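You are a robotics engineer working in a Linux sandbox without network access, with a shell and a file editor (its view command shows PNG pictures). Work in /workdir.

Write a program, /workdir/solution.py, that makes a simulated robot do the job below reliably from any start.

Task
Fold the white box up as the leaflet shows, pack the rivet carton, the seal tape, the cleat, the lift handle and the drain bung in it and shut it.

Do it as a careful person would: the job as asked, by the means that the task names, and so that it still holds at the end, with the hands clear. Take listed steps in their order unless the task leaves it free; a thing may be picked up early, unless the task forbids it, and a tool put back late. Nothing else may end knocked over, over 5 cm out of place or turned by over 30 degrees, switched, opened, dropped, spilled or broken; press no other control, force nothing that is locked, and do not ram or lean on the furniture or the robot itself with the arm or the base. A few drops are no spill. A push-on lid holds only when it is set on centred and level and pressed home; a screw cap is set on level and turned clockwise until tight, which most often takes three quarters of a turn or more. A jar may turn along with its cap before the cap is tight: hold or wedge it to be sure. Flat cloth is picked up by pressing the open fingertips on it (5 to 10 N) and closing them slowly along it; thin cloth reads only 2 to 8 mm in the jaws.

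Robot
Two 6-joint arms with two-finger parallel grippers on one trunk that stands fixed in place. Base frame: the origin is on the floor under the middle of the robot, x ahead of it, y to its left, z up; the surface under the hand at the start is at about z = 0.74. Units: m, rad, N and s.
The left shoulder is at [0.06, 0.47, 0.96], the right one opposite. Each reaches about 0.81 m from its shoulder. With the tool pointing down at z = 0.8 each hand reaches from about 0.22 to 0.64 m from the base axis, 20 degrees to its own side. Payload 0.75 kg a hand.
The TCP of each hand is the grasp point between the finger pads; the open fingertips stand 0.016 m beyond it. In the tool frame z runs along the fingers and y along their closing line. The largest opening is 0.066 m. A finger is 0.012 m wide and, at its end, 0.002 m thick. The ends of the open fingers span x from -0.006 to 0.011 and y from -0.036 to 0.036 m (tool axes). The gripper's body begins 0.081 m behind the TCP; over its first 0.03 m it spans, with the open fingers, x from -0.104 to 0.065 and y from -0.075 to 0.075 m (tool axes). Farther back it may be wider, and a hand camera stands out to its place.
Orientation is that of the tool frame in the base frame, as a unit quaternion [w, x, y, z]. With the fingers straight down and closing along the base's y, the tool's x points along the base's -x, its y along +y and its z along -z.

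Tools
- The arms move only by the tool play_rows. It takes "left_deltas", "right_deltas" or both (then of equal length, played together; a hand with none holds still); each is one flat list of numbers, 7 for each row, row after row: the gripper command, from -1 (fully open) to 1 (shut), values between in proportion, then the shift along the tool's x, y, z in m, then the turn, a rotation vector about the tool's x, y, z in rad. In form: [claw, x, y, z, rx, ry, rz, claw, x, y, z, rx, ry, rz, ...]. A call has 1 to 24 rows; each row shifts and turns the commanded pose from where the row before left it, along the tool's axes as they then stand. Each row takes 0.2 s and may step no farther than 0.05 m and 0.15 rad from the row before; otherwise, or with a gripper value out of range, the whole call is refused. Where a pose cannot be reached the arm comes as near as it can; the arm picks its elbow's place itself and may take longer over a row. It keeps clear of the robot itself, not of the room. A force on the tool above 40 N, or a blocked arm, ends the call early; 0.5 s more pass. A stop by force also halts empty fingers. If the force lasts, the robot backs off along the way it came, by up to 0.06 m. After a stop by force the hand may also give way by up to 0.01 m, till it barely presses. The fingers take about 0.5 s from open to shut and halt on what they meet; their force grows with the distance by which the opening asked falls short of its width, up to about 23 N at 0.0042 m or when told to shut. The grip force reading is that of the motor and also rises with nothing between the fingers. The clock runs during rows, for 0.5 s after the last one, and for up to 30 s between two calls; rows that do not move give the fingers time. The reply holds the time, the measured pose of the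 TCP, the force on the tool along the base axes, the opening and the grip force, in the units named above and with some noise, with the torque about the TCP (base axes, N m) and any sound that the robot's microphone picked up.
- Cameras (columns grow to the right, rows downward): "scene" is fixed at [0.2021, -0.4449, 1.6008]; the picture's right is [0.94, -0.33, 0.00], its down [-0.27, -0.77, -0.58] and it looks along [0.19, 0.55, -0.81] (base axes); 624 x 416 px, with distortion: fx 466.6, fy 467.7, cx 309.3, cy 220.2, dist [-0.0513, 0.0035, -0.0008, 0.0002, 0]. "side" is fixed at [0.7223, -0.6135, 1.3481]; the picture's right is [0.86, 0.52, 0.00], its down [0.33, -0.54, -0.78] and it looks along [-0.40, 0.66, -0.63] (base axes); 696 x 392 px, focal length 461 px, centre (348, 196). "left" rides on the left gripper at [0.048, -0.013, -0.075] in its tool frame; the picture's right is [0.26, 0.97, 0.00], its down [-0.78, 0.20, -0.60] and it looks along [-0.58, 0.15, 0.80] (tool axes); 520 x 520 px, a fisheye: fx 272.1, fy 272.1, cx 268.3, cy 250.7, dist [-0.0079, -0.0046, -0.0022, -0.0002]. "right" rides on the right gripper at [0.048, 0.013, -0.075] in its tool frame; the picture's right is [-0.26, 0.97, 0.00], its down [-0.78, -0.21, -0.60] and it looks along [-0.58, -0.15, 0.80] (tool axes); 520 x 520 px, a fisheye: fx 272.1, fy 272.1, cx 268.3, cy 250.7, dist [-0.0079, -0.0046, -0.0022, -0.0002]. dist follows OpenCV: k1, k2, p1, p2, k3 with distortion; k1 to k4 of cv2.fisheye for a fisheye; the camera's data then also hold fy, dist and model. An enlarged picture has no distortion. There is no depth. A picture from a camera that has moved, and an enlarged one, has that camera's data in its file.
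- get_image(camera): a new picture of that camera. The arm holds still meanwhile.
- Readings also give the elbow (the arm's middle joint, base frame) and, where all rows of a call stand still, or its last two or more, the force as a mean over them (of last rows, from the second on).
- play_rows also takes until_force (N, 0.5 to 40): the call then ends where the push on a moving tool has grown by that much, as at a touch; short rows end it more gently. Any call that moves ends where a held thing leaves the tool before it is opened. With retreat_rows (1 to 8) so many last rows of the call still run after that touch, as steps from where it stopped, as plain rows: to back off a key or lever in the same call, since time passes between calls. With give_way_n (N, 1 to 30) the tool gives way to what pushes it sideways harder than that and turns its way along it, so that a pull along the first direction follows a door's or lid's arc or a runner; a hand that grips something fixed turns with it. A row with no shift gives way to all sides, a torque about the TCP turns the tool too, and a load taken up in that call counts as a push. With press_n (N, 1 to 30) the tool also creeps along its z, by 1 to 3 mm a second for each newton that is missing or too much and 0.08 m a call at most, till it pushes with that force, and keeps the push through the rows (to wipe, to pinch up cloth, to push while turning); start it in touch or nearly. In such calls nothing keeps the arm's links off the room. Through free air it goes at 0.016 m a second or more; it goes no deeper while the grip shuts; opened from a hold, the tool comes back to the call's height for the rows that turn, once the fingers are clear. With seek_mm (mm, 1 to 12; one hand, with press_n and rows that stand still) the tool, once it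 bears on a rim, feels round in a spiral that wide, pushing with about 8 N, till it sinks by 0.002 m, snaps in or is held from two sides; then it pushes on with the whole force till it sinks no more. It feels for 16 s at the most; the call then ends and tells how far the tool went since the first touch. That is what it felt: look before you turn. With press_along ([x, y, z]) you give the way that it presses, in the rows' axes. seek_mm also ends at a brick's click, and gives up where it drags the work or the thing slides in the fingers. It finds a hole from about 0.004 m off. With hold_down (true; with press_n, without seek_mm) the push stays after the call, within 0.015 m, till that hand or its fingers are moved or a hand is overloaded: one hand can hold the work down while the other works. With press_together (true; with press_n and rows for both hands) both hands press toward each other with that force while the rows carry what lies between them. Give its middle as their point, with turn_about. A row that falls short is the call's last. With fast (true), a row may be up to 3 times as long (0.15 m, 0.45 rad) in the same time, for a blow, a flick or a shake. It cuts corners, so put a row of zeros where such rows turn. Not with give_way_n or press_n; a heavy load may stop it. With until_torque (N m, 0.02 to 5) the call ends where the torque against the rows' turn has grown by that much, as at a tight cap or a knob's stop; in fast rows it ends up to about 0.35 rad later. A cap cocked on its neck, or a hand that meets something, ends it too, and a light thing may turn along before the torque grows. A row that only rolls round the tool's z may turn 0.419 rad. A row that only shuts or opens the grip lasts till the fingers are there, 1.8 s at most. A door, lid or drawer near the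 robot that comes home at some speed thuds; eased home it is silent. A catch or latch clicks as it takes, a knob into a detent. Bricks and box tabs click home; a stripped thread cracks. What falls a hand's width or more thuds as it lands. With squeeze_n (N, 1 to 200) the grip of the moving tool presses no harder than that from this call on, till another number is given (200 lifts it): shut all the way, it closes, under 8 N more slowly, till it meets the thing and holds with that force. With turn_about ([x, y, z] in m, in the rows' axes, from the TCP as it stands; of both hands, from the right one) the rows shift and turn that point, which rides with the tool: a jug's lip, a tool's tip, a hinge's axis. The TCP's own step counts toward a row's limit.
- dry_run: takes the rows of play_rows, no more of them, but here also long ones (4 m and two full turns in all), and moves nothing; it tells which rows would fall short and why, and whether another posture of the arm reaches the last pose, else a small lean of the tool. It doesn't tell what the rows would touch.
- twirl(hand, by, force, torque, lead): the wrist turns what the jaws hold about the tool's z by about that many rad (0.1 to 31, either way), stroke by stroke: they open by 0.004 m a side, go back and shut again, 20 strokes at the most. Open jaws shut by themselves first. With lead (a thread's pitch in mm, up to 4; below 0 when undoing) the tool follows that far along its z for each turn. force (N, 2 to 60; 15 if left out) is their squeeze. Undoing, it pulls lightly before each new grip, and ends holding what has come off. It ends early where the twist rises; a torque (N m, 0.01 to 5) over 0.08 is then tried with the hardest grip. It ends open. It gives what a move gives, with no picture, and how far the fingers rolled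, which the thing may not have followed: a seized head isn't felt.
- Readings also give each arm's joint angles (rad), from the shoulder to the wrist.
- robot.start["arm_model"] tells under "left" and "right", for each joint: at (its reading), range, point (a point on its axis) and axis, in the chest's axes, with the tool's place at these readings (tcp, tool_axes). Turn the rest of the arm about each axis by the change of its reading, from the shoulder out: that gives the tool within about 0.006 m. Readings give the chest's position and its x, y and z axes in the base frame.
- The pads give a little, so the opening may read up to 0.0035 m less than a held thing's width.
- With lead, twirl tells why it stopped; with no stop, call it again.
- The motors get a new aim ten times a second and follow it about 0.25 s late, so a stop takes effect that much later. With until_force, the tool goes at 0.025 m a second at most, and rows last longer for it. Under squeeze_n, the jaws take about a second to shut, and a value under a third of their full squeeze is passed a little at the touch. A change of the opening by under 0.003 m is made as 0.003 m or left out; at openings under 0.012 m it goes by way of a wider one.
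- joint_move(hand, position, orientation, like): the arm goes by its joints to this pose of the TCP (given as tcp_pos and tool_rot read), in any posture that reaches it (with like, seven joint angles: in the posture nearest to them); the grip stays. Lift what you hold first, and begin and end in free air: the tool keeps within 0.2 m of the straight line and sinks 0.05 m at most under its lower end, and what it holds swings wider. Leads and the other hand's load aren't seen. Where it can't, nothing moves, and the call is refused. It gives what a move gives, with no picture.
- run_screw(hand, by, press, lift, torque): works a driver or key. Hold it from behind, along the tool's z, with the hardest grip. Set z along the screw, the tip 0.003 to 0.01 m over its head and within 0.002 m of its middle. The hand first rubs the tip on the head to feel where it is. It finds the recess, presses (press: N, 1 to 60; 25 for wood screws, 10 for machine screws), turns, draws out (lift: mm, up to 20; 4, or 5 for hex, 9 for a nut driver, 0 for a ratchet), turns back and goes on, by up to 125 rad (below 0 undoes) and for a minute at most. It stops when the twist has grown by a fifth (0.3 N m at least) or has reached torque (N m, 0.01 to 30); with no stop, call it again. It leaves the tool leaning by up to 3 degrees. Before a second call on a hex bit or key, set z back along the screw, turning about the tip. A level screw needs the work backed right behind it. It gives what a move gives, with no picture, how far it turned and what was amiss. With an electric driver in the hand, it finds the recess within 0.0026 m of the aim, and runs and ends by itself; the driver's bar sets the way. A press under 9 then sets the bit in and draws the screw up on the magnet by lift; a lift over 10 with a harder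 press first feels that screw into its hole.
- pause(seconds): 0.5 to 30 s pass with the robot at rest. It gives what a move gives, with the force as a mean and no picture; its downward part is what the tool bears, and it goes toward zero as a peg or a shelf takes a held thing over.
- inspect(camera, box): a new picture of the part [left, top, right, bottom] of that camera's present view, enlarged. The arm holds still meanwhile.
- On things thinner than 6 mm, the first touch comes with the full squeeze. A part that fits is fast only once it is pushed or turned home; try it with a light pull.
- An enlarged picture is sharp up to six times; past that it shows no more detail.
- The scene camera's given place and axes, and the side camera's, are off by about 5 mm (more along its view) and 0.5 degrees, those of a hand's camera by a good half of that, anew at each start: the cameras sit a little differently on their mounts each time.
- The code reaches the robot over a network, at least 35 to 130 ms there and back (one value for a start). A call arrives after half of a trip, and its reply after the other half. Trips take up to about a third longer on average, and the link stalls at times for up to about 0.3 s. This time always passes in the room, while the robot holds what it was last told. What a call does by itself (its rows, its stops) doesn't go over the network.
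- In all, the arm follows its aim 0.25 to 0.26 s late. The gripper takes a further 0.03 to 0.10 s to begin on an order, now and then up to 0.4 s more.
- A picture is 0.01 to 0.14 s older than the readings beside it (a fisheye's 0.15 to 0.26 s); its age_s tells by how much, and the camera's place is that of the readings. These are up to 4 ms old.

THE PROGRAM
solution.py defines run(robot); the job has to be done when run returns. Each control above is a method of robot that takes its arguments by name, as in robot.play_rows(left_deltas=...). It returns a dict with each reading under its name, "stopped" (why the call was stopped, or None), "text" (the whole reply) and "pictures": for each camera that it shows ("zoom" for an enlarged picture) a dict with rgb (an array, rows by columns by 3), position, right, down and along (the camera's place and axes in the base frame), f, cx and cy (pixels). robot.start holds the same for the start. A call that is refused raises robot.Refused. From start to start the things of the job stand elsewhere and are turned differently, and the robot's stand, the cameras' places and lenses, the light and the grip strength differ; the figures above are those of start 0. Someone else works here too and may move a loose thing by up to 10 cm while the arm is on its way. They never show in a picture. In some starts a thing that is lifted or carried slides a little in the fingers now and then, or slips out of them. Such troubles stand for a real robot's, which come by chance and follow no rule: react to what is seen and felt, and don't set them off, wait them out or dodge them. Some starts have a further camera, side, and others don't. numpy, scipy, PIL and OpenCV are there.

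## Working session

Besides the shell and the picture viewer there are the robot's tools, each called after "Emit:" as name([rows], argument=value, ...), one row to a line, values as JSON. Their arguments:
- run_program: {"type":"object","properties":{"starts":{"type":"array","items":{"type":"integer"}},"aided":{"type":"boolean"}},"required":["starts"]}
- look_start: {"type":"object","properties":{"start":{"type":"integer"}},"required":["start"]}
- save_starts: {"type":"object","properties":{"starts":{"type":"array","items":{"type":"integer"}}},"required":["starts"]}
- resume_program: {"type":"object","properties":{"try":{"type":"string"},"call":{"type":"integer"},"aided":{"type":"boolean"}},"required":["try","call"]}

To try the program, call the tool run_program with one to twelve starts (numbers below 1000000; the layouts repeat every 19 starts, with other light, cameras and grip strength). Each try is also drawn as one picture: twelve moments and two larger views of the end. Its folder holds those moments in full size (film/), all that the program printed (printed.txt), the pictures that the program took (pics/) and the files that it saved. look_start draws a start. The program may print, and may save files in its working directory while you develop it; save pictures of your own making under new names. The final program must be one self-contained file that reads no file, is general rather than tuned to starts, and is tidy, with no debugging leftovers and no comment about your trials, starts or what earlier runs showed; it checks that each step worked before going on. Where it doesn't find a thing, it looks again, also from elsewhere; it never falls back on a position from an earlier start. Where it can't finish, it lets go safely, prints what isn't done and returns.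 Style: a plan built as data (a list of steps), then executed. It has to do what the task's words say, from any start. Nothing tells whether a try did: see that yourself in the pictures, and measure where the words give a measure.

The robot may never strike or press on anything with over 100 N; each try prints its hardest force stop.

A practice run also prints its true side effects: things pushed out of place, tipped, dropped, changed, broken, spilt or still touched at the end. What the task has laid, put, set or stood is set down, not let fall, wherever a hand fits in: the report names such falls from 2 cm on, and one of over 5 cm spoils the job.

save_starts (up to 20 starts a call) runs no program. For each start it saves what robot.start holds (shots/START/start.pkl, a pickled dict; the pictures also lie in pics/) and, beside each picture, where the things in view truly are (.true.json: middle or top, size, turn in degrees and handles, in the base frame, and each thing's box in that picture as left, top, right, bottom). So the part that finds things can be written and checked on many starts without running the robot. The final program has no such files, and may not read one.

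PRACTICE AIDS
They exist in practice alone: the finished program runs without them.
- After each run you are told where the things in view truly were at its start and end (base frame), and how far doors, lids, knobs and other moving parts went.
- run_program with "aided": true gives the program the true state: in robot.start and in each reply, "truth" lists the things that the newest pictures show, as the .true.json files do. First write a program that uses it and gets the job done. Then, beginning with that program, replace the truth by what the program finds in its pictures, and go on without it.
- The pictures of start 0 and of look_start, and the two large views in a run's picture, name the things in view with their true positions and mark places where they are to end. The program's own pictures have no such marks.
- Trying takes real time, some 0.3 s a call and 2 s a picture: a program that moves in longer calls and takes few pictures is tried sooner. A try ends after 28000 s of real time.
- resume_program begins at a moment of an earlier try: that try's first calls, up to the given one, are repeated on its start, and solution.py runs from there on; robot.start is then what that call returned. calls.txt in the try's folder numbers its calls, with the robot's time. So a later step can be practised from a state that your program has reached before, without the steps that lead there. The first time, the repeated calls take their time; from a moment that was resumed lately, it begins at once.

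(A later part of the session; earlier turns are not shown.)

```bash
cd /workdir && wc -l dev/*.py && cat dev/job.py
```

```text
    16 dev/all.py
   189 dev/base.py
   127 dev/body.py
    24 dev/body0.py
    27 dev/cal0.py
   115 dev/devtools.py
    34 dev/dry.py
    20 dev/e1.py
     5 dev/e10.py
    27 dev/e11.py
    12 dev/e12.py
    12 dev/e13.py
     4 dev/e14.py
    25 dev/e15.py
    25 dev/e15_works.py
    12 dev/e16.py
    20 dev/e2.py
    13 dev/e3.py
    16 dev/e4.py
    22 dev/e5.py
    16 dev/e6.py
    36 dev/e7.py
    30 dev/e8.py
    20 dev/e9.py
    26 dev/ed.py
    16 dev/fing0.py
    46 dev/fing1.py
    57 dev/flatfit.py
    13 dev/geo0.py
   576 dev/job.py
   311 dev/job_old.py
    18 dev/kin0.py
    14 dev/load.py
     6 dev/mk.py
    14 dev/mont.py
   241 dev/moves.py
    17 dev/off.py
    50 dev/packing.py
    21 dev/rect0.py
     9 dev/rewatch.py
   225 dev/rig.py
    12 dev/sag0.py
    32 dev/sag1.py
    16 dev/sag2.py
    13 dev/sag3.py
    35 dev/simple.py
    18 dev/t_top.py
    23 dev/t_vis.py
   121 dev/things.py
     8 dev/tscan.py
   426 dev/vision.py
    30 dev/vt.py
    18 dev/world.py
  3259 total


# ---------------------------------------------------------------- the job
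PARK = {"left": Goal([0.26, 0.42, 1.05], DOWN, OPEN), "right": Goal([0.27, -0.40, 1.03], DOWN, OPEN)}
# Where the hands look from: place, lean, its heading, the camera's side. First round the blank, then over the table.
ROUND_BLANK = {
    "left": [((0, 0.10, 0.20), 0, 0, 180), ((0, 0.12, 0.15), 30, -60, 110), ((0.04, 0.04, 0.14), 30, 20, 120),
             ((0, 0, 0.14), 10, -45, 60), ((-0.05, 0.04, 0.14), 30, -140, 100), ((0, -0.02, 0.18), 10, 120, 220)],
    "right": [((0, -0.24, 0.20), 5, 90, 230), ((0, -0.16, 0.14), 35, 70, 270), ((0.05, -0.20, 0.13), 35, 10, 240),
              ((0, -0.12, 0.13), 50, 70, 150), ((-0.05, -0.18, 0.13), 35, 140, 300), ((0, -0.24, 0.12), 10, 60, 280)]}
OVER_TABLE = {
    "left": [((0.46, 0.08, 0.17), 10, -45, 140)],
    "right": [((0.47, -0.08, 0.17), 15, 45, 100), ((0.55, -0.20, 0.17), 10, 30, 190), ((0.35, -0.22, 0.17), 0, 0, 180)]}


class Job:
    def __init__(self, robot):
        self.rig, self.box, self.taken_at = Rig(robot), None, {}
        self.things = {entry[0]: Thing(*entry) for entry in THINGS}

    # ------------------------------------------------------------ looking
    def tour(self, hand, stations, origin=(0, 0)):
        views = []
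        for place, tilt, heading, side in stations:
            goal = Goal(np.add([*origin, TABLE], place), aim(lean(tilt, heading), x=level(side)), OPEN)
            self.rig.move(speed=0.2, rest=2, **{hand: self.rig.way(hand, self.rig.goal[hand], goal)})
            views.append(self.rig.look(hand))
            self.rig.learn_trim(hand)
        return views

    def survey(self):
        """Find the blank, calibrate arms and cameras on it, and find what else is on the table."""
        rig = self.rig
        rig.move(speed=0.2, **PARK)
        fixed, own = [rig.look(name) for name in rig.lenses if name not in HANDS], []
        rough = find_blank(fixed + [View(rig.robot.start["pictures"]["left"], "left")], [0.4, 0.1], 0.3,
                           np.radians(np.arange(-180, 180, 5)))[1]
        for h, farthest in zip(HANDS, (0.25, 0.16)):
            origin = np.clip(rough.t[:2, 3], (0.34, 0.05), (0.40, farthest))
            views = self.tour(h, ROUND_BLANK[h], origin) + self.tour(h, OVER_TABLE[h])
            rig.cal.mount[h] = find_mount(views, rig.cal.mount[h])
            rig.move(speed=0.2, **{h: PARK[h]})
            own += views
        box, used = rig.cal.add(fixed + own, rough)
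        require(min(map(used.count, HANDS)) >= 3, "the blank was not seen well")
        for view in own:
            rig.place(view)
        self.box, overhead = box, Overhead(own)
        self.note_things(overhead)
        rig.ground.survey(overhead, box, self.loose_things())

    def loose_things(self, but=None):
        return [t for t in self.things.values() if t.t is not None and t is not but]

    def note_things(self, overhead):
        for thing in self.things.values():
            score, t = thing.find(overhead, (0.48, -0.12), 0.3)
            thing.t = t if score > SEEN else None
            note_thing(thing, score, t)

    def pictures(self, hands, margin):
        balls = box_balls(self.box)[:, :3]
        middle = (balls.min(0) + balls.max(0)) / 2
        radius = np.linalg.norm(balls - middle, axis=1).max() + margin
        return [self.rig.look(name) if name in HANDS else self.rig.look(name, middle, radius)
                for name in self.rig.lenses if name in hands or name not in HANDS]

    def watch(self, *hands, shift=0.012, loose=None):
        """Fit the box to new pictures from the fixed cameras and these hands."""
        box, views = self.box.copy(), self.pictures(hands, shift)
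        matched, sought = locate(box, views, shift, loose or {})
        compare(box, views, matched, sought, loose)
        require(matched.sum() > max(60, 0.35 * sought.sum()), "the box is not seen where it should be")
        self.box = box

    def find_box(self, creases):
        """Look for the box far and wide, from one side after another."""
        loose = {name: (-10, 125) for name in creases}
        for heading in (0, 50, -50):
            x, y = np.clip(self.box.t[:2, 3], (0.3, 0.05), (0.42, 0.3))
            self.tour("left", [((x, y + 0.1, 0.25), 15, -60, 150 + heading)])
            self.tour("right", [((x, y - 0.22, 0.2), 30, 70, 250 + heading)])
            with contextlib.suppress(Trouble):
                return self.watch(*HANDS, shift=0.13, loose=loose)
        raise Trouble("the box was not found")

    # ------------------------------------------------------------ small moves
    def local(self, hand):
        """The fingertips in the box's axes (mm)."""
        return (self.rig.tip(hand)[:3, 3] - [*self.box.t[:2, 3], TABLE]) @ rz(self.box.yaw) * 1000

    def go(self, hand, goal, above=0.0):
        """Travel to a place in free air; the other hand gives way if it is idle."""
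        rig, other = self.rig, self.rig.goal[OTHER[hand]]
        if other.gap > 0.02 and not other.push.any() and rig.rooms(**rig.goal | {hand: goal})["the other arm"] < 0.02:
            rig.travel(OTHER[hand], PARK[OTHER[hand]], box_balls(self.box))
        rig.travel(hand, goal.but(UP * above, push=(0, 0, 0)), box_balls(self.box))

    def park(self, *hands):
        for h in hands or HANDS:
            if np.linalg.norm(self.rig.goal[h].p - PARK[h].p) > 0.01:
                self.go(h, PARK[h])

    def press(self, **goals):
        for h, goal in goals.items():
            self.go(h, goal, 0.012)
            self.rig.settle(h, 0.002, tries=2)
        self.rig.move(speed=0.04, **goals)

    def hold(self, goal):
        if np.linalg.norm(goal.p - self.rig.goal["right"].p) > 0.012:
            self.press(right=goal)

    def lift(self, *hands, by=0.05):
        self.rig.move(rest=1, **{h: [self.rig.here(h), self.rig.here(h).but(UP * by)] for h in hands})

    def take(self, hand, goal, gap, thick=BOARD):
        """Come in with open jaws and shut them on board of that thickness."""
        self.rig.move(speed=0.07, **{hand: goal.but(gap=gap)})
        require(np.linalg.norm(self.rig.miss(hand)) < 0.009, "the fingers met something")
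        self.rig.settle(hand, 0.002, tries=2)
        self.rig.move(rest=2, **{hand: goal})
        require(0.3 * thick < self.rig.gap(hand) < thick + 0.003, "the fingers missed the board")

    def let_go(self, hand, gap, back=0.04):
        here = self.rig.here(hand).but(gap=gap)
        self.rig.move(rest=1, **{hand: [here, here, here, backed(here, back)]})

    def hold_tray(self):
        if np.linalg.norm(wall_grip(self.box).p - self.rig.goal["right"].p) > 0.02:
            self.go("right", backed(wall_grip(self.box), 0.055, 0.04))
            self.watch("right")
            self.take("right", wall_grip(self.box), 0.04, 3 * BOARD)
            self.rig.move(right=self.rig.goal["right"].but(push=-4 * UP))

    def leave_tray(self):
        if np.linalg.norm(wall_grip(self.box).p - self.rig.goal["right"].p) < 0.02:
            self.let_go("right", 0.03, 0.06)

    # ------------------------------------------------------------ making room
    def best_place(self, paths, wanted=0.006):
        """The place for the box, near where it lies, that leaves the hands most room for their paths."""
        rig, now = self.rig, np.array([*self.box.t[:2, 3], self.box.yaw])
        shape = box_balls(self.box.put(0, 0, 0), 0.015)

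        def merit(p, least):
            cost, balls = 0.012 * np.linalg.norm((p - now) * [1, 1, 0.15]), shape.copy()
            balls[:, :2] = shape[:, :2] @ rz(p[2])[:2, :2].T + p[:2]
            room = wanted if p is now else min(wanted, rig.ground.room(balls) - 0.003, off_deck(balls) - 0.003)
            for path in paths(self.box.put(*p)) if room - cost > least else ():
                room = min(room, rig.room(**path)) if room - cost > least else room
            return room - cost

        stay = merit(now, -1)
        best = stay + 0.002, now
        if stay < 0.001:
            grid = list(itertools.product(np.arange(0.30, 0.47, 0.03), np.arange(0.06, 0.31, 0.04), (-0.4, -0.2, 0, 0.2)))
            steps = np.array(list(itertools.product((-1, 0, 1), repeat=3))) * [0.01, 0.014, 0.07]
            for k in range(3):
                for p in best[1] + steps / k if k else np.array(grid):
                    best = max(best, (merit(p, best[0]), p), key=first)
            note_place(stay, best, paths)
        return self.box.put(*best[1])

    def make_room(self, paths):
        """Bring the box to where the hands have room for these paths."""
        goal = self.best_place(paths)
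        for _ in range(4):
            step = difference(goal.t, self.box.t)
            if np.linalg.norm(step * [1, 1, 1, 0, 0, 0.15]) < 0.008:
                return
            way = [self.box.put(*(self.box.t[:2, 3] + k * step[:2]), self.box.yaw + k * step[5]) for k in np.linspace(0, 1, 6)]
            sides = [s for s in SIDES if self.box[SIDES[s]] > 75]
            self.leave_tray()
            self.drag(way, sides) if sides else self.slide(way)

    def slide(self, way):
        """Slide the flat blank with both hands pressing on it."""
        rig = self.rig
        pads = {h: rig.roomiest({h: [pad(box, h, u, v, tilt, skew) for box in way]} for v in vs for skew in (0, -20, 20)
                                for tilt in (20, 32, 44) for u in (0, -60, 70))[h]
                for h, vs in zip(HANDS, ((150, 40), (-155, -100)))}
        self.press(**{h: pads[h][0] for h in HANDS})
        drag = {h: 3.5 * unit(pads[h][-1].p - pads[h][0].p) for h in HANDS}
        rig.move(speed=0.14, **{h: [g.but(0.08 * (g.p - pads[h][0].p), push=g.push + drag[h]) for g in pads[h][1:]] for h in HANDS})
        self.box = way[-1]
        self.lift(*HANDS, by=0.08)
        self.watch(*HANDS, shift=0.035)

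    def drag(self, way, sides):
        """Move the box by one of its upright sides."""
        self.park("right")
        path = self.rig.roomiest({"left": [side_grip(box, s, tilt) for box in way]} for tilt in (0, 20) for s in sides)["left"]
        self.go("left", backed(path[0], 0.05, 0.034))
        self.take("left", path[0], 0.034)
        self.rig.move(left=[g.but(UP * 0.001) for g in path])
        self.box = way[-1]
        self.let_go("left", 0.034, 0.09)
        self.watch("left", shift=0.025)

    # ------------------------------------------------------------ folding
    def fold_side(self, s):
        name = SIDES[s]

        def paths(box):
            yield {"left": [side_push(box, s, 19, 10), side_push(box, s, 150)], "right": front_pins(box)[0]}
            if box[name] < 14:
                yield {"left": [ear_skim(box, s, 106, -144)] + ear_roll(box, s, (25, 48))}

        if self.box[name] < 82:
            self.make_room(paths)
            if self.box[name] < 14:
                self.start_side(s)
            self.raise_side(s)
        require(self.box[name] > 80, "the side does not stay up")

    def start_side(self, s):
        """Pinch the side's front ear by its edges and roll it up, so that the side stays off the table."""
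        rig, name = self.rig, SIDES[s]
        self.park("right")
        self.go("left", ear_skim(self.box, s, 106, -144), 0.014)
        self.watch("left")
        rig.move(speed=0.03, left=[ear_skim(self.box, s, 106, -144), ear_skim(self.box, s, 102, -143)])
        rig.settle("left", 0.001, (1, 0, 1))
        rig.move(speed=0.03, left=ear_skim(self.box, s, 102, -129.5))
        rig.move(speed=0.03, left=rig.goal["left"].but(push=-5 * UP))
        rig.move(rest=2, left=ear_pinch(self.box, s, 104, -130.5).but(gap=0.03))
        show("pinch", "left")
        require(rig.gap("left") > 0.033, "the ear was not pinched")
        self.box.t[:2, 3] += (rig.tip("left")[:3, 3] - ear_pinch(self.box, s).p)[:2]
        rig.move(speed=0.06, left=ear_roll(self.box, s, (8, 18, 28, 38, 48)), rest=5)
        rig.move(speed=0.06, left=ear_roll(self.box, s, (38, 28)) + [ear_roll(self.box, s, [22])[0].but(gap=0.048)], rest=1)
        self.box[name] = 20
        self.go("left", side_push(self.box, s, 20, 12), 0.05)
        self.watch("left", shift=0.025, loose={name: (0, 40)})
        require(self.box[name] > 12, "the side did not come off the table")

    def raise_side(self, s):
        """Push the side over, well past upright, so that it springs back to upright."""
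        rig, name, start = self.rig, SIDES[s], min(self.box[SIDES[s]], 80)
        self.go("left", side_push(self.box, s, start, 12), 0.04)
        self.hold(front_pins(self.box)[0])
        rig.move(speed=0.07, left=[side_push(self.box, s, start, 12)]
                 + [side_push(self.box, s, a) for a in np.linspace(start, 155, 10)])
        for angle in range(159, 176, 4):
            u, _, z = self.local("left")
            if np.degrees(np.arctan2(z - 3.3, abs(u) - 68.5)) < 147:
                rig.move(rest=2, left=side_push(self.box, s, angle))
        rig.wait(2)
        show("over", "left"), peek()
        rig.move(speed=0.08, left=[side_push(self.box, s, a, 4) for a in (125, 105, 86)] + [side_push(self.box, s, 70, 10)])
        self.box[name] = 87
        self.lift("left", by=0.07)
        self.watch("left", loose={name: (10, 120), ear_name(s, -1): (-50, 10), ear_name(s, 1): (-50, 10)})

    def fold_ear(self, s, end):
        rig, name = self.rig, ear_name(s, end)

        def hands(box):
            path = ear_turn(box, s, end, np.linspace(box[name], 155, 10))
            return rig.roomiest({"left": [path[0].but(gap=0.036)] + path, "right": goal} for goal in front_pins(box))

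        if self.box[name] < 75:
            self.make_room(lambda box: [hands(box)])
            self.hold(hands(self.box)["right"])
            opened, *path = hands(self.box)["left"]
            self.go("left", opened, 0.035)
            self.take("left", path[0], 0.036)
            rig.move(speed=0.07, rest=12, left=path)
            rig.move(speed=0.07, left=ear_turn(self.box, s, end, (140, 120, 105, 90)))
< truncated lines 326-351 >
...ft(self.box, 25, 70)])
            self.box = self.box.copy({"front": 52, "top": 0, "inner": 0})
            self.lift("left", by=0.08)
            self.watch("left", loose={"front": (0, 90)})
        require(self.box["front"] > 38, "the front wall does not stay up")

    def roll_front(self):
        """Lead the inner wall over the top, pinch the double wall shut and ease off, so that the tabs find their slots."""
        rig = self.rig
        if self.box["front"] < 80:
            self.make_room(lambda box: [{"left": floor_pin(box), "right": roll_path(box)[::5]},
                                        {"right": [wall_pinch(box, 5, 15, 30), wall_pinch(box, -12, 35, 36)]}])
            self.press(left=floor_pin(self.box))
            self.go("right", backed(roll_path(self.box)[0], 0.01))
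            self.watch("left")
            rig.move(speed=0.05, right=roll_path(self.box))
            show("rolled", "right"), peek(0, -60, 0.13)
            self.lift("left", by=0.1)
            self.park("left")
            rig.move(right=[wall_pinch(self.box, 5, 15, 32).but(-0.003 * UP), wall_pinch(self.box, -12, 35, 36)])
            rig.settle("right", 0.002)
            show("tilted", "right"), peek(0, -60, 0.13)
            rig.move(rest=5, right=wall_pinch(self.box, -12, 35, 0))
            show("shut", "right"), peek(0, -60, 0.13)
            require(rig.gap("right") < 0.013, "the double wall did not shut")
            rig.move(rest=2, right=wall_pinch(self.box, -5, 35, 0).but(push=-8 * UP))
            for squeeze in (12, 8, 5, 3):
                rig.move(rest=6, squeeze=squeeze, right=rig.goal["right"])
            self.box = self.box.copy({"front": 90, "top": 81, "inner": 99})
            self.let_go("right", 0.04, 0.09)
            self.watch("right", shift=0.02, loose={"front": (30, 95)})
        require(self.box["front"] > 80, "the front wall sprang back")

    def lock_front(self):
        """Press the wall's top till both tabs have clicked."""
        self.park("right")
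        for u, force in ((0, 9), (-55, 14), (50, 14), (0, 24)):
            if self.rig.clicks < 2:
                self.press(**self.rig.roomiest({"left": ridge_press(self.box, u, tilt, force)} for tilt in (4, 12, 20)))
                show("ridge", "left"), peek(0, -60, 0.13)
        require(self.rig.clicks >= 2, "the tabs did not click")
        self.box.lock()
        self.park("left")

    def stand_lid(self):
        """Tip the tray so that the flap comes off the table, and lift the lid by it till the back wall's crease gives."""
        rig = self.rig

        def paths(box):
            flap = flap_turn(pitched(box, 19), [(0, 0, 0)])[0]
            return [{"right": [wall_grip(box), wall_grip(pitched(box, 22))], "left": [backed(flap, 0.04, 0.064), flap]},
                    {"right": wall_grip(box), "left": flap_turn(box, [(35, 0, 0), (60, 7, 0), (90, 14, 0)])}]

        if self.box["back"] < 28:
            self.make_room(paths)
            self.hold_tray()
            flat, back = self.box, self.box["back"]
            rig.move(rest=1, right=[wall_grip(pitched(flat, a)).but(push=-3 * UP) for a in (7, 15, 22)])
            self.box = pitched(flat, 20)
            self.go("left", backed(flap_turn(self.box, [(back, 0, 0)])[0], 0.04, 0.064))
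            self.watch("left", loose={"back": (back - 12, back + 12)})
            self.take("left", flap_turn(self.box, [self.box.lid_angles])[0], 0.064)
            steps = [(pitched(self.box, 19 - 19 * k), (35 * k, 0, 0)) for k in (0.33, 0.66, 1)]
            rig.move(right=[wall_grip(box).but(push=-4 * UP) for box, _ in steps],
                     left=[flap_turn(box, [angles])[0] for box, angles in steps])
            self.box = pitched(self.box, 0)
            rig.move(rest=12, left=flap_turn(self.box, np.linspace((35, 0, 0), (90, 14, 0), 6)))
            rig.move(left=flap_turn(self.box, np.linspace((90, 14, 0), (45, 0, 0), 5)))
            self.box["back"] = 40
            self.let_go("left", 0.05)
            self.watch("left", loose={"back": (0, 80)})
        require(self.box["back"] > 26, "the lid does not stay off the table")

    def fold_wing(self, s):
        """Turn the wing in by its faces."""
        rig, name = self.rig, SIDES[s] + " wing"

        def path(box, count):
            return wing_turn(box, s, np.linspace(box[name], 138, count))

        if self.box[name] < 60:
            self.make_room(lambda box: [{"right": wall_grip(box), "left": [backed(path(box, 1)[0], 0.05, 0.05)] + path(box, 4)}])
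            self.hold_tray()
            self.go("left", backed(path(self.box, 1)[0], 0.05, 0.05))
            self.watch("left", loose={"back": (20, 65)})
            self.take("left", path(self.box, 1)[0], 0.05)
            rig.move(speed=0.07, rest=8, left=path(self.box, 9))
            rig.move(speed=0.07, left=wing_turn(self.box, s, (120, 105, 90, 78)))
            self.box[name] = 75
            self.let_go("left", 0.025, 0.06)
            self.watch("left", loose={"back": (20, 65), name: (0, 110)})
        require(self.box[name] > 55, "the wing does not stay up")

    def crease_wing(self, s):
        """Pinch the wing down on the lid, so that it springs back to square."""
        rig, name = self.rig, SIDES[s] + " wing"

        def path(box, count):
            return wing_pinch(box, s, np.linspace(min(box[name], 90), 165, count))

        self.make_room(lambda box: [{"right": wall_grip(box), "left": [backed(path(box, 1)[0], 0.105, OPEN)] + path(box, 3)}])
        self.hold_tray()
        self.go("left", backed(path(self.box, 1)[0], 0.105, OPEN))
        self.watch("left", loose={"back": (20, 65)})
        rig.move(speed=0.07, left=path(self.box, 1)[0].but(gap=OPEN))
        rig.settle("left", 0.002, tries=2)
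        rig.move(speed=0.05, rest=14, left=path(self.box, 7))
        pinched = rig.gap("left")
        show(name, "left"), peek(0, 100, 0.16, w=80)
        rig.move(speed=0.07, left=wing_pinch(self.box, s, (145, 125, 105, 90)))
        self.box[name] = 93
        self.let_go("left", OPEN, 0.105)
        require(pinched < 0.019, "the wing was not pinched flat")

    def fold_flap(self):
        rig = self.rig

        def path(box, count):
            return flap_turn(box, np.linspace(box.lid_angles, (35, 0, 118), count))

        if self.box["flap"] < 55:
            self.make_room(lambda box: [{"right": wall_grip(box), "left": [backed(path(box, 1)[0], 0.04, 0.05)] + path(box, 4)}])
            self.hold_tray()
            self.go("left", backed(path(self.box, 1)[0], 0.04, 0.05))
            self.watch("left", loose={"back": (15, 65)})
            self.take("left", path(self.box, 1)[0], 0.05)
            rig.move(rest=12, left=path(self.box, 9))
            rig.move(left=flap_turn(self.box, np.linspace((35, 0, 118), (42, 0, 66), 5)))
            self.box["flap"] = 66
            self.let_go("left", 0.03)
            self.watch("left", loose={"back": (10, 80), "flap": (0, 110)})
        self.leave_tray()
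        require(self.box["flap"] > 50, "the flap does not stay up")

    # ------------------------------------------------------------ packing
    def ready_tray(self):
        """Bring the tray within the right hand's reach."""
        self.make_room(lambda box: [slot_reach(box, "right", thing) for thing in self.things.values()])
        self.park()

    def seek_thing(self, thing, places):
        """Look for a thing from above each of these places in turn, then all over the table."""
        for p in places:
            (hand, goal), = self.rig.roomiest({h: look_down(h, p, tilt)} for tilt in (0, 20, 40) for h in HANDS[::-1]).items()
            self.park(OTHER[hand])
            self.go(hand, goal)
            if self.sight(thing, hand, p):
                return
        self.park()
        views = [view for h in HANDS for view in self.tour(h, OVER_TABLE[h]) + (self.park(h) or [])]
        self.note_things(Overhead(views))
        require(thing.t is not None, f"the {thing.name} was not found")

    def sight(self, thing, hand, near):
        score, t = thing.find(Overhead([self.rig.look(hand)]), near, 0.12)
        thing.t = t if score > SEEN else None
        note_thing(thing, score, t)
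        return score > SEEN

    def pack(self, name):
        rig, thing = self.rig, self.things[name]
        rig.ground.mark(self.loose_things())
        self.make_room(lambda box: [rig.roomiest(slot_reach(box, h, thing) for h in HANDS)])
        for _ in range(8):
            if thing.t is None:
                self.seek_thing(thing, [])
            rig.ground.mark(self.loose_things(but=thing))
            planned, (hand, grip, place) = thing.t, Packer(rig, self.box, thing).plan()
            print("   plan", hand, grip, in_tray(self.box, place))
            self.park(OTHER[hand])
            self.go(hand, grasp(thing, thing.t, *grip).but(gap=OPEN), CARRY)
            if not self.sight(thing, hand, planned[:3, 3]):
                self.seek_thing(thing, [planned[:3, 3]])
            elif thing.align(planned) and self.shift(thing, hand, grip, place) and in_tray(self.box, place):
                del self.things[name]
                return
        raise Trouble(f"the {name} could not be held")

    def shift(self, thing, hand, grip, place):
        """Take a thing and set it down at a place; tells whether it got there."""
        rig, width = self.rig, thing.width(grip[0])
        take, drop = grasp(thing, thing.t, *grip), grasp(thing, place, *grip).but(gap=0)

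        def held():
            return abs(rig.gap(hand) - width) < 0.3 * width + 0.003

        rig.move(**{hand: take.but(UP * 0.028)})
        rig.settle(hand, 0.0015, tries=2)
        rig.move(speed=0.05, **{hand: take})
        show("take", hand)
        require(rig.miss(hand)[2] > -0.007, "the fingers met something")
        rig.move(rest=7, squeeze=thing.squeeze, **{hand: take.but(gap=0)})
        self.taken_at[hand], rig.lost_at = take, take.p
        show("shut", hand)
        for path in ([take.but(UP * CARRY, gap=0)], rig.way(hand, take.but(UP * CARRY), drop.but(UP * CARRY), level=True)):
            if held():
                rig.move(speed=0.12, squeeze=thing.squeeze, **{hand: path})
        if held():
            rig.settle(hand, 0.0015, tries=2, squeeze=thing.squeeze)
            peek(r=0, cams=[hand])
            rig.move(speed=0.05, squeeze=thing.squeeze, **{hand: drop})
        show("drop", hand)
        arrived = held()
        del self.taken_at[hand]
        here = rig.here(hand).but(gap=rig.gap(hand) + 0.007)
        rig.move(**{hand: [here] * 4 + [here.but(UP * CARRY * arrived)]})
        thing.t = place
        if not arrived:
            self.seek_thing(thing, [rig.lost_at])
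        return arrived

    # ------------------------------------------------------------ shutting
    def shut_lid(self):
        """Raise the back wall, fold the lid down with the wings inside, tuck the flap in and press the lid home."""
        rig = self.rig
        rig.ground.mark(self.loose_things())
        self.make_room(lambda box: [{"left": lid_raise(box)[::3], "right": wall_stop(box)},
                                    {"left": [lid_push(box, a, 60) for a in (62, 68, 81)],
                                     "right": [flap_push(box, *a) for a in ((62, 64), (68, 116), (80, 102))]}])
        self.go("left", lid_raise(self.box)[0])
        self.go("right", wall_stop(self.box), 0.03)
        self.watch(*HANDS, loose={"back": (15, 80)})
        box = self.box
        self.press(right=wall_stop(box))
        rig.move(speed=0.08, left=lid_raise(box))
        rig.move(speed=0.04, left=[lid_push(box, a, 60) for a in np.linspace(max(box["lid"], 30), 62, 4)])
        show("62"), peek(0, 0, 0.15, w=50)
        require(rig.miss("left")[2] > -0.012, "the wings did not go in")
        rig.move(right=[wall_stop(box).but(push=(0, 0, 0))] + [at(box, (0, -105, z), lean(50, 90), 180, 0) for z in (70, 115)]
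                 + [flap_push(box, 62, min(box["flap"], 90), 8)])
        rig.move(speed=0.04, left=[lid_push(box, a, 60) for a in (62, 64, 66, 68)],
                 right=[flap_push(box, *a) for a in np.linspace((62, min(box["flap"], 90)), (68, 116), 4)])
        show("tuck"), peek(r=0, cams=["right"])
        rig.move(speed=0.03, left=[lid_push(box, a, 60) for a in (74, 81)], right=[flap_push(box, *a) for a in ((74, 110), (80, 102))])
        show("in"), peek(r=0, cams=["right"])
        tucked = rig.miss("left")[2] > -0.007
        rig.move(right=[at(box, (0, -110, 70), lean(50, 90), 180, 0), at(box, (0, -150, 80), lean(50, 90), 180, 60)])
        require(tucked, "the flap did not go in")
        rig.move(speed=0.04, rest=3, left=lid_push(box, 90, 60, 20))
        show("down"), peek(r=0, cams=["right"])
        self.box = box.copy({"back": 88, "lid": 92, "flap": 88})
        self.lift("left", by=0.12)
        rig.wait(3)
        peek(0, 0, 0.15, w=50)

    # ------------------------------------------------------------ when a step has failed
    def stand_back(self):
        """Set down what is held, let go and take the hands away."""
        rig = self.rig
        for h in HANDS:
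            with contextlib.suppress(Trouble):
                if h in self.taken_at:
                    back = self.taken_at.pop(h).but(gap=0)
                    above = rig.goal[h].but(UP * max(back.p[2] + CARRY - rig.goal[h].p[2], 0))
                    rig.move(squeeze=7, **{h: [above] + rig.way(h, above, back.but(UP * CARRY), level=True) + [back]})
            with contextlib.suppress(Trouble):
                if np.linalg.norm(rig.goal[h].p - PARK[h].p) > 0.01:
                    self.let_go(h, min(rig.gap(h) + 0.016, OPEN), 0.06)
        if self.box:
            self.box = pitched(self.box, 0)
            self.park()


FRONT, LID = ["front", "top", "inner"], ["back", "lid", "flap"]
# Each step: what it is, how it is done and with what, and the creases that it may have moved if it fails.
PLAN = [
    ("find the blank and the things", Job.survey, (), []),
    *[(f"fold the {SIDES[s]} side up", Job.fold_side, (s,), [SIDES[s], ear_name(s, -1), ear_name(s, 1)]) for s in (1, -1)],
    *[(f"fold the {ear_name(*ear)} in", Job.fold_ear, ear, [ear_name(*ear)]) for ear in ((-1, 1), (1, 1), (1, -1), (-1, -1))],
    ("raise the front wall", Job.raise_front, (), ["front"]),
    ("roll the inner wall over", Job.roll_front, (), FRONT),
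    ("press the tabs home", Job.lock_front, (), []),
    ("lift the lid off the table", Job.stand_lid, (), ["back"]),
    *[(f"{verb} the {SIDES[s]} wing", step, (s,), ["back", SIDES[s] + " wing"])
      for s in (1, -1) for verb, step in (("fold", Job.fold_wing), ("crease", Job.crease_wing))],
    ("fold the flap", Job.fold_flap, (), LID),
    ("bring the tray near the things", Job.ready_tray, (), []),
    *[(f"pack the {entry[0]}", Job.pack, entry[:1], []) for entry in THINGS],
    ("shut the lid", Job.shut_lid, (), LID),
    ("take the hands away", Job.park, (), []),
]
```

```bash
cd /workdir && cat dev/moves.py
```

```text
# ---------------------------------------------------------------- the hands' moves, in the box's own axes
SIDES = {-1: "near", 1: "far"}
CARRY = 0.066


def lean(degrees, heading):
    """The fingers' direction: down, and leaning so far towards that heading (degrees)."""
    a, b = np.radians([degrees, heading])
    return np.array([np.sin(a) * np.cos(b), np.sin(a) * np.sin(b), -np.cos(a)])


def level(heading):
    return lean(90, heading)


def polar(radius, degrees):
    return radius * np.array([np.cos(np.radians(degrees)), np.sin(np.radians(degrees))])


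def at(box, place, z, camera, gap, push=(0, 0, 0), finger=None):
    """A goal in the box's axes (mm); with finger, the place is that of the fingertip lying towards that heading."""
    turn, r = rz(box.yaw), aim(z, x=level(camera) if np.isscalar(camera) else camera)
    p = np.array(place, float)
    if finger is not None:
        p -= np.sign(r[:, 1] @ level(finger)) * gap / 2 * r[:, 1]
    return Goal([*box.t[:2, 3], TABLE] + turn @ p / 1000, turn @ r, gap / 1000, turn @ push)


def resting(goal, force):
    """The goal raised so that the fingertips' lowest corner is at its height, pressing down."""
    drop = 0.0055 * abs(goal.r[2, 0]) + (goal.gap / 2 + 0.002) * abs(goal.r[2, 1])
    return goal.but(UP * drop, push=-UP * force)


def pin(box, u, v, tilt, heading, force=10, gap=50, camera=180):
    """Both fingertips press the board to the table."""
    return resting(at(box, (u, v, 3), lean(tilt, heading), heading + camera, gap), force)


def ear_pinch(box, s, u=105.2, v=-132, gap=36, force=5):
    """The jaws across the end of a flat front ear, the inner finger at u, in the slit beside it."""
    return at(box, (s * (u + gap / 2), v, 0), -UP, 90, gap, -force * UP)


def side_push(box, s, angle, clear=0):
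    """The outer finger of the open hand behind a side that stands at angle."""
    if angle < 85:
        out, up = polar(np.interp(angle, [20, 50, 85], [44, 42, 48]) + clear, angle) + [1.5, -12]
    else:
        out, up = polar(38 + 2 * s, angle) + polar(1.5 + clear, angle - 90)
    return at(box, (s * (101.5 + out), -10, max(1.5 + up, 5)), -UP, -90, 60, finger=90 - 90 * s)


def swung(box, name, goal, degrees):
    """The goal carried round a panel's crease."""
    _, points, axes = box.frames()
    pivot, turn = points[INDEX[name]], rotm(axes[INDEX[name]] * np.radians(degrees))
    return goal.but(p=pivot + turn @ (goal.p - pivot), r=turn @ goal.r)


def ear_roll(box, s, angles):
    return [swung(box, SIDES[s], ear_pinch(box, s), a).but(gap=0.03) for a in angles]


def wall_lift(box, angle, out=0):
    """The lower finger of the open hand under the front wall, which stands at angle."""
    v, up = polar(np.interp(angle, [25, 60], [68, 40]), angle) + polar(1.5, angle - 90)
    return at(box, (0, -76.5 - v - out, 1.5 + up + 0.25 * out), lean(45, 90), 180, 64, finger=-90)


def wall_roll(box, angle):
    """The far finger leads the inner wall over the top, through angle in all; the near one stays outside the wall."""
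    up, v = polar(6.9, min(angle, 90)) + polar(37, angle) + polar(1.5 + 2.5 * (angle < 60), angle - 90)
    tilt = np.interp(angle, [100, 160], [25, 17])
    gap = min(max(v + np.interp(angle, [90, 180], [18, 8]), 30 * (angle < 90)) / np.cos(np.radians(tilt)), 65)
    push = -UP * np.interp(angle, [40, 90, 150], [0, 5, 8])
    return at(box, (0, -76.5 + v, 50.6 + up), lean(tilt, 90), 180, gap, push, finger=90)


def grip(box, name, u, v, heading, camera, gap=0, above=0):
    """The jaws across a panel's faces; place (mm) and the fingers' heading are those on the flat blank."""
    t = box.frames()[0][INDEX[name]]
    r = aim(level(heading), x=level(heading + 90 * camera))
    return Goal(t[:3, :3] @ [u, v, above] / 1000 + t[:3, 3], t[:3, :3] @ r, gap / 1000)


def ear_name(s, end):
    return SIDES[s] + (" back ear" if end > 0 else " front ear")


def ear_turn(box, s, end, angles):
    name = ear_name(s, end)
    return [grip(box.copy({SIDES[s]: 88, name: a}), name, 127 * s, 114 * end, 90 + 90 * s, -end) for a in angles]


def front_pins(box):
    """Ways for the right hand to hold the blank down by its flat front."""
    return [pin(box, -10, -100, 38, 80, 16), pin(box, -50, -165, 38, 85, 14), pin(box, 70, -165, 32, 80, 14, 0, 90)]


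def wall_pinch(box, tilt, aside, gap):
    """The jaws slantwise over the double wall, so that shutting them lifts the inner wall's foot."""
    z = rx(np.radians(tilt)) @ lean(aside, 0)
    return at(box, (-3, -70 + 0.3 * min(tilt, 0), 7 + 0.1 * aside + 0.2 * abs(tilt)), z, 180, gap)


def pitched(box, degrees):
    """The box tipped up on its front edge."""
    other, edge, turn = box.copy(), np.array([0, -0.078, 0]), rx(np.radians(degrees) - np.arcsin(box.t[2, 1]))
    other.t = box.t @ pose(edge - turn @ edge, turn)
    return other


def wall_grip(box, aside=28, gap=0):
    """The jaws across the double front wall."""
    return Goal(box.t[:3] @ [-0.01, -0.073, 0.02, 1], box.t[:3, :3] @ aim(lean(aside, 0), x=level(180)), gap / 1000)


def wing_turn(box, s, angles):
    name = SIDES[s] + " wing"
    return [grip(box.copy({name: a}), name, 125 * s, 230, -90 - s * np.interp(a, [30, 135], [5, 20]), s) for a in angles]


def flap_turn(box, poses):
    """The flap held by its faces while back wall, lid and flap go through these angles."""
    return [grip(box.copy(dict(zip(("back", "lid", "flap"), p))), "flap", 0, 290, np.interp(sum(p), [60, 150], [-90, -65]), -1)
            for p in poses]


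def lid_lift(box, angle, clear=0):
    """The fingers' edges behind the crease of the flap, the lid and the back wall standing at angle."""
    v, up = polar(192, angle)
    return at(box, (0, 84 + v + clear, up - 28), lean(22, -90), -90, 50)


def lid_push(box, angle, reach, force=0):
    """The fingertips on the lid, which is folded by angle, reach mm from its crease."""
    corner = 1.5 + 5.5 * abs(np.cos(np.radians(angle + 32)))
    up, v = polar(reach, -angle) + polar(corner, 90 - angle)
    return at(box, (0, 76.5 + v, 50.6 + up), lean(32, -90), -90, 50, -force * UP)


def flap_push(box, lid, flap, clear=0):
    """The shut fingertips on the outside of the flap."""
    up, v = polar(142.9, -lid) + polar(34, -lid - flap) + polar(3 + clear, 90 - lid - flap)
    return at(box, (0, 76.5 + v, max(50.6 + up, 59)), lean(50, 90), 180, 0)


def wing_pinch(box, s, angles):
    """One finger on the wing's edge, the other behind the lid: shutting presses the two together."""
    name, path = SIDES[s] + " wing", []
    for a in angles:
        skew = np.interp(a, [75, 165], [38, 0])
        along, across = polar(42, 180 - a - skew)
        gap = across + 3 + (along + 7) * np.tan(np.radians(skew))
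        path.append(grip(box.copy({name: 180 - skew}), name, (96.5 + along) * s, 225, 8 * s - 90, 1, gap, gap / 2 - across - 1.5))
    return path


def side_grip(box, s, tilt=0):
    return at(box, (101.5 * s, -15, 24), lean(tilt, -90), -90, 0)


def floor_pin(box):
    return pin(box, 0, 40, 25, -90, 18, camera=0)


def roll_path(box):
    """From behind the leaning front wall till the inner wall hangs down inside."""
    start = max(box["top"] + box["inner"], 0)
    upright = wall_roll(box, start).but(push=(0, 0, 0))
    return ([upright.but(p=swung(box, "front", upright, a).p) for a in np.linspace(min(box["front"], 60) - 112, -12, 5)]
            + [wall_roll(box, a) for a in np.linspace(start, 155, 11)])


def ridge_press(box, u, tilt, force):
    return pin(box, u, -70, tilt, -90, force, 40, 0).but(UP * 0.05)


def wall_stop(box):
    """The shut fingertips press on the front wall's top, out of the lid's way."""
    return at(box, (0, -69, 53), lean(52, 90), 180, 0, -14 * UP)


def backed(goal, distance, gap=None):
    """The goal drawn back along the fingers."""
    return goal.but(-distance * goal.r[:, 2], gap=goal.gap if gap is None else gap, push=(0, 0, 0))


def grasp(thing, t, turn, along, across):
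    """The open jaws round a thing that lies at t; they are turned on it, and lean along and across their faces."""
    r = rz(np.radians(turn)) @ rx(np.radians(across)) @ ry(np.radians(along)) @ DOWN
    goal = Goal([thing.grip[0], 0, 0.003], r, min(thing.width(turn) + 0.016, OPEN))
    depth = min((thing.grip[1] - resting(goal, 0).p[2]) / -r[2, 2], 0.012)
    return goal.but(p=t[:3, :3] @ ([thing.grip[0], 0, thing.grip[1]] + depth * r[:, 2]) + t[:3, 3], r=t[:3, :3] @ r)


def slots(box, thing, turn):
    """The two ways round in which a thing lies at its place in the box."""
    yaw = -np.radians(turn) * thing.round
    return [box.t @ pose([*thing.slot, BOARD], rz(yaw + s * np.pi / 2)) for s in (-1, 1)]


def in_tray(box, t):
    return (np.abs((inv(box.t) @ t)[:2, 3]) < [0.1, 0.073]).all()


def ear_skim(box, s, u, v):
    return ear_pinch(box, s, u, v, 50, 0).but(UP * 0.001)


def lid_raise(box):
    """From behind the open lid till the back wall stands and the lid begins to fold."""
    if box["lid"] < 20:
        return ([lid_lift(box, box["back"], 15)] + [lid_lift(box, a) for a in np.linspace(box["back"], 90, 6)]
                + [lid_push(box, *a) for a in ((6, 100), (10, 60), (20, 58))])
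    upright = lid_push(box, box["lid"], 60)
    return [upright.but(p=swung(box, "back", upright, a).p) for a in np.linspace(box["back"] - 115, 0, 7)]


def look_down(hand, p, tilt):
    """A place to look down on the table at p from."""
    z = lean(tilt, bearing(hand, p))
    return Goal([*p[:2], TABLE] - 0.15 * z, aim(z, x=level(bearing(hand, p) + 180)), OPEN)


def bearing(hand, p):
    """The heading (degrees) from a shoulder to a point."""
    return np.degrees(np.arctan2(*(p[:2] - shoulder(hand)[:2])[::-1]))


def pad(box, hand, u, v, tilt, skew):
    """A light pin that leans away from the hand's shoulder."""
    heading = bearing(hand, box.t @ [u / 1000, v / 1000, 0, 1]) - np.degrees(box.yaw) + skew
    return pin(box, u, v, tilt, heading, 6.5, 30)


def slot_reach(box, hand, thing):
    return {hand: at(box, (*thing.slot * 1000, 6), lean(25 * (hand == "right"), 90), 270, thing.grip[2] * 1000 + 20)}
```

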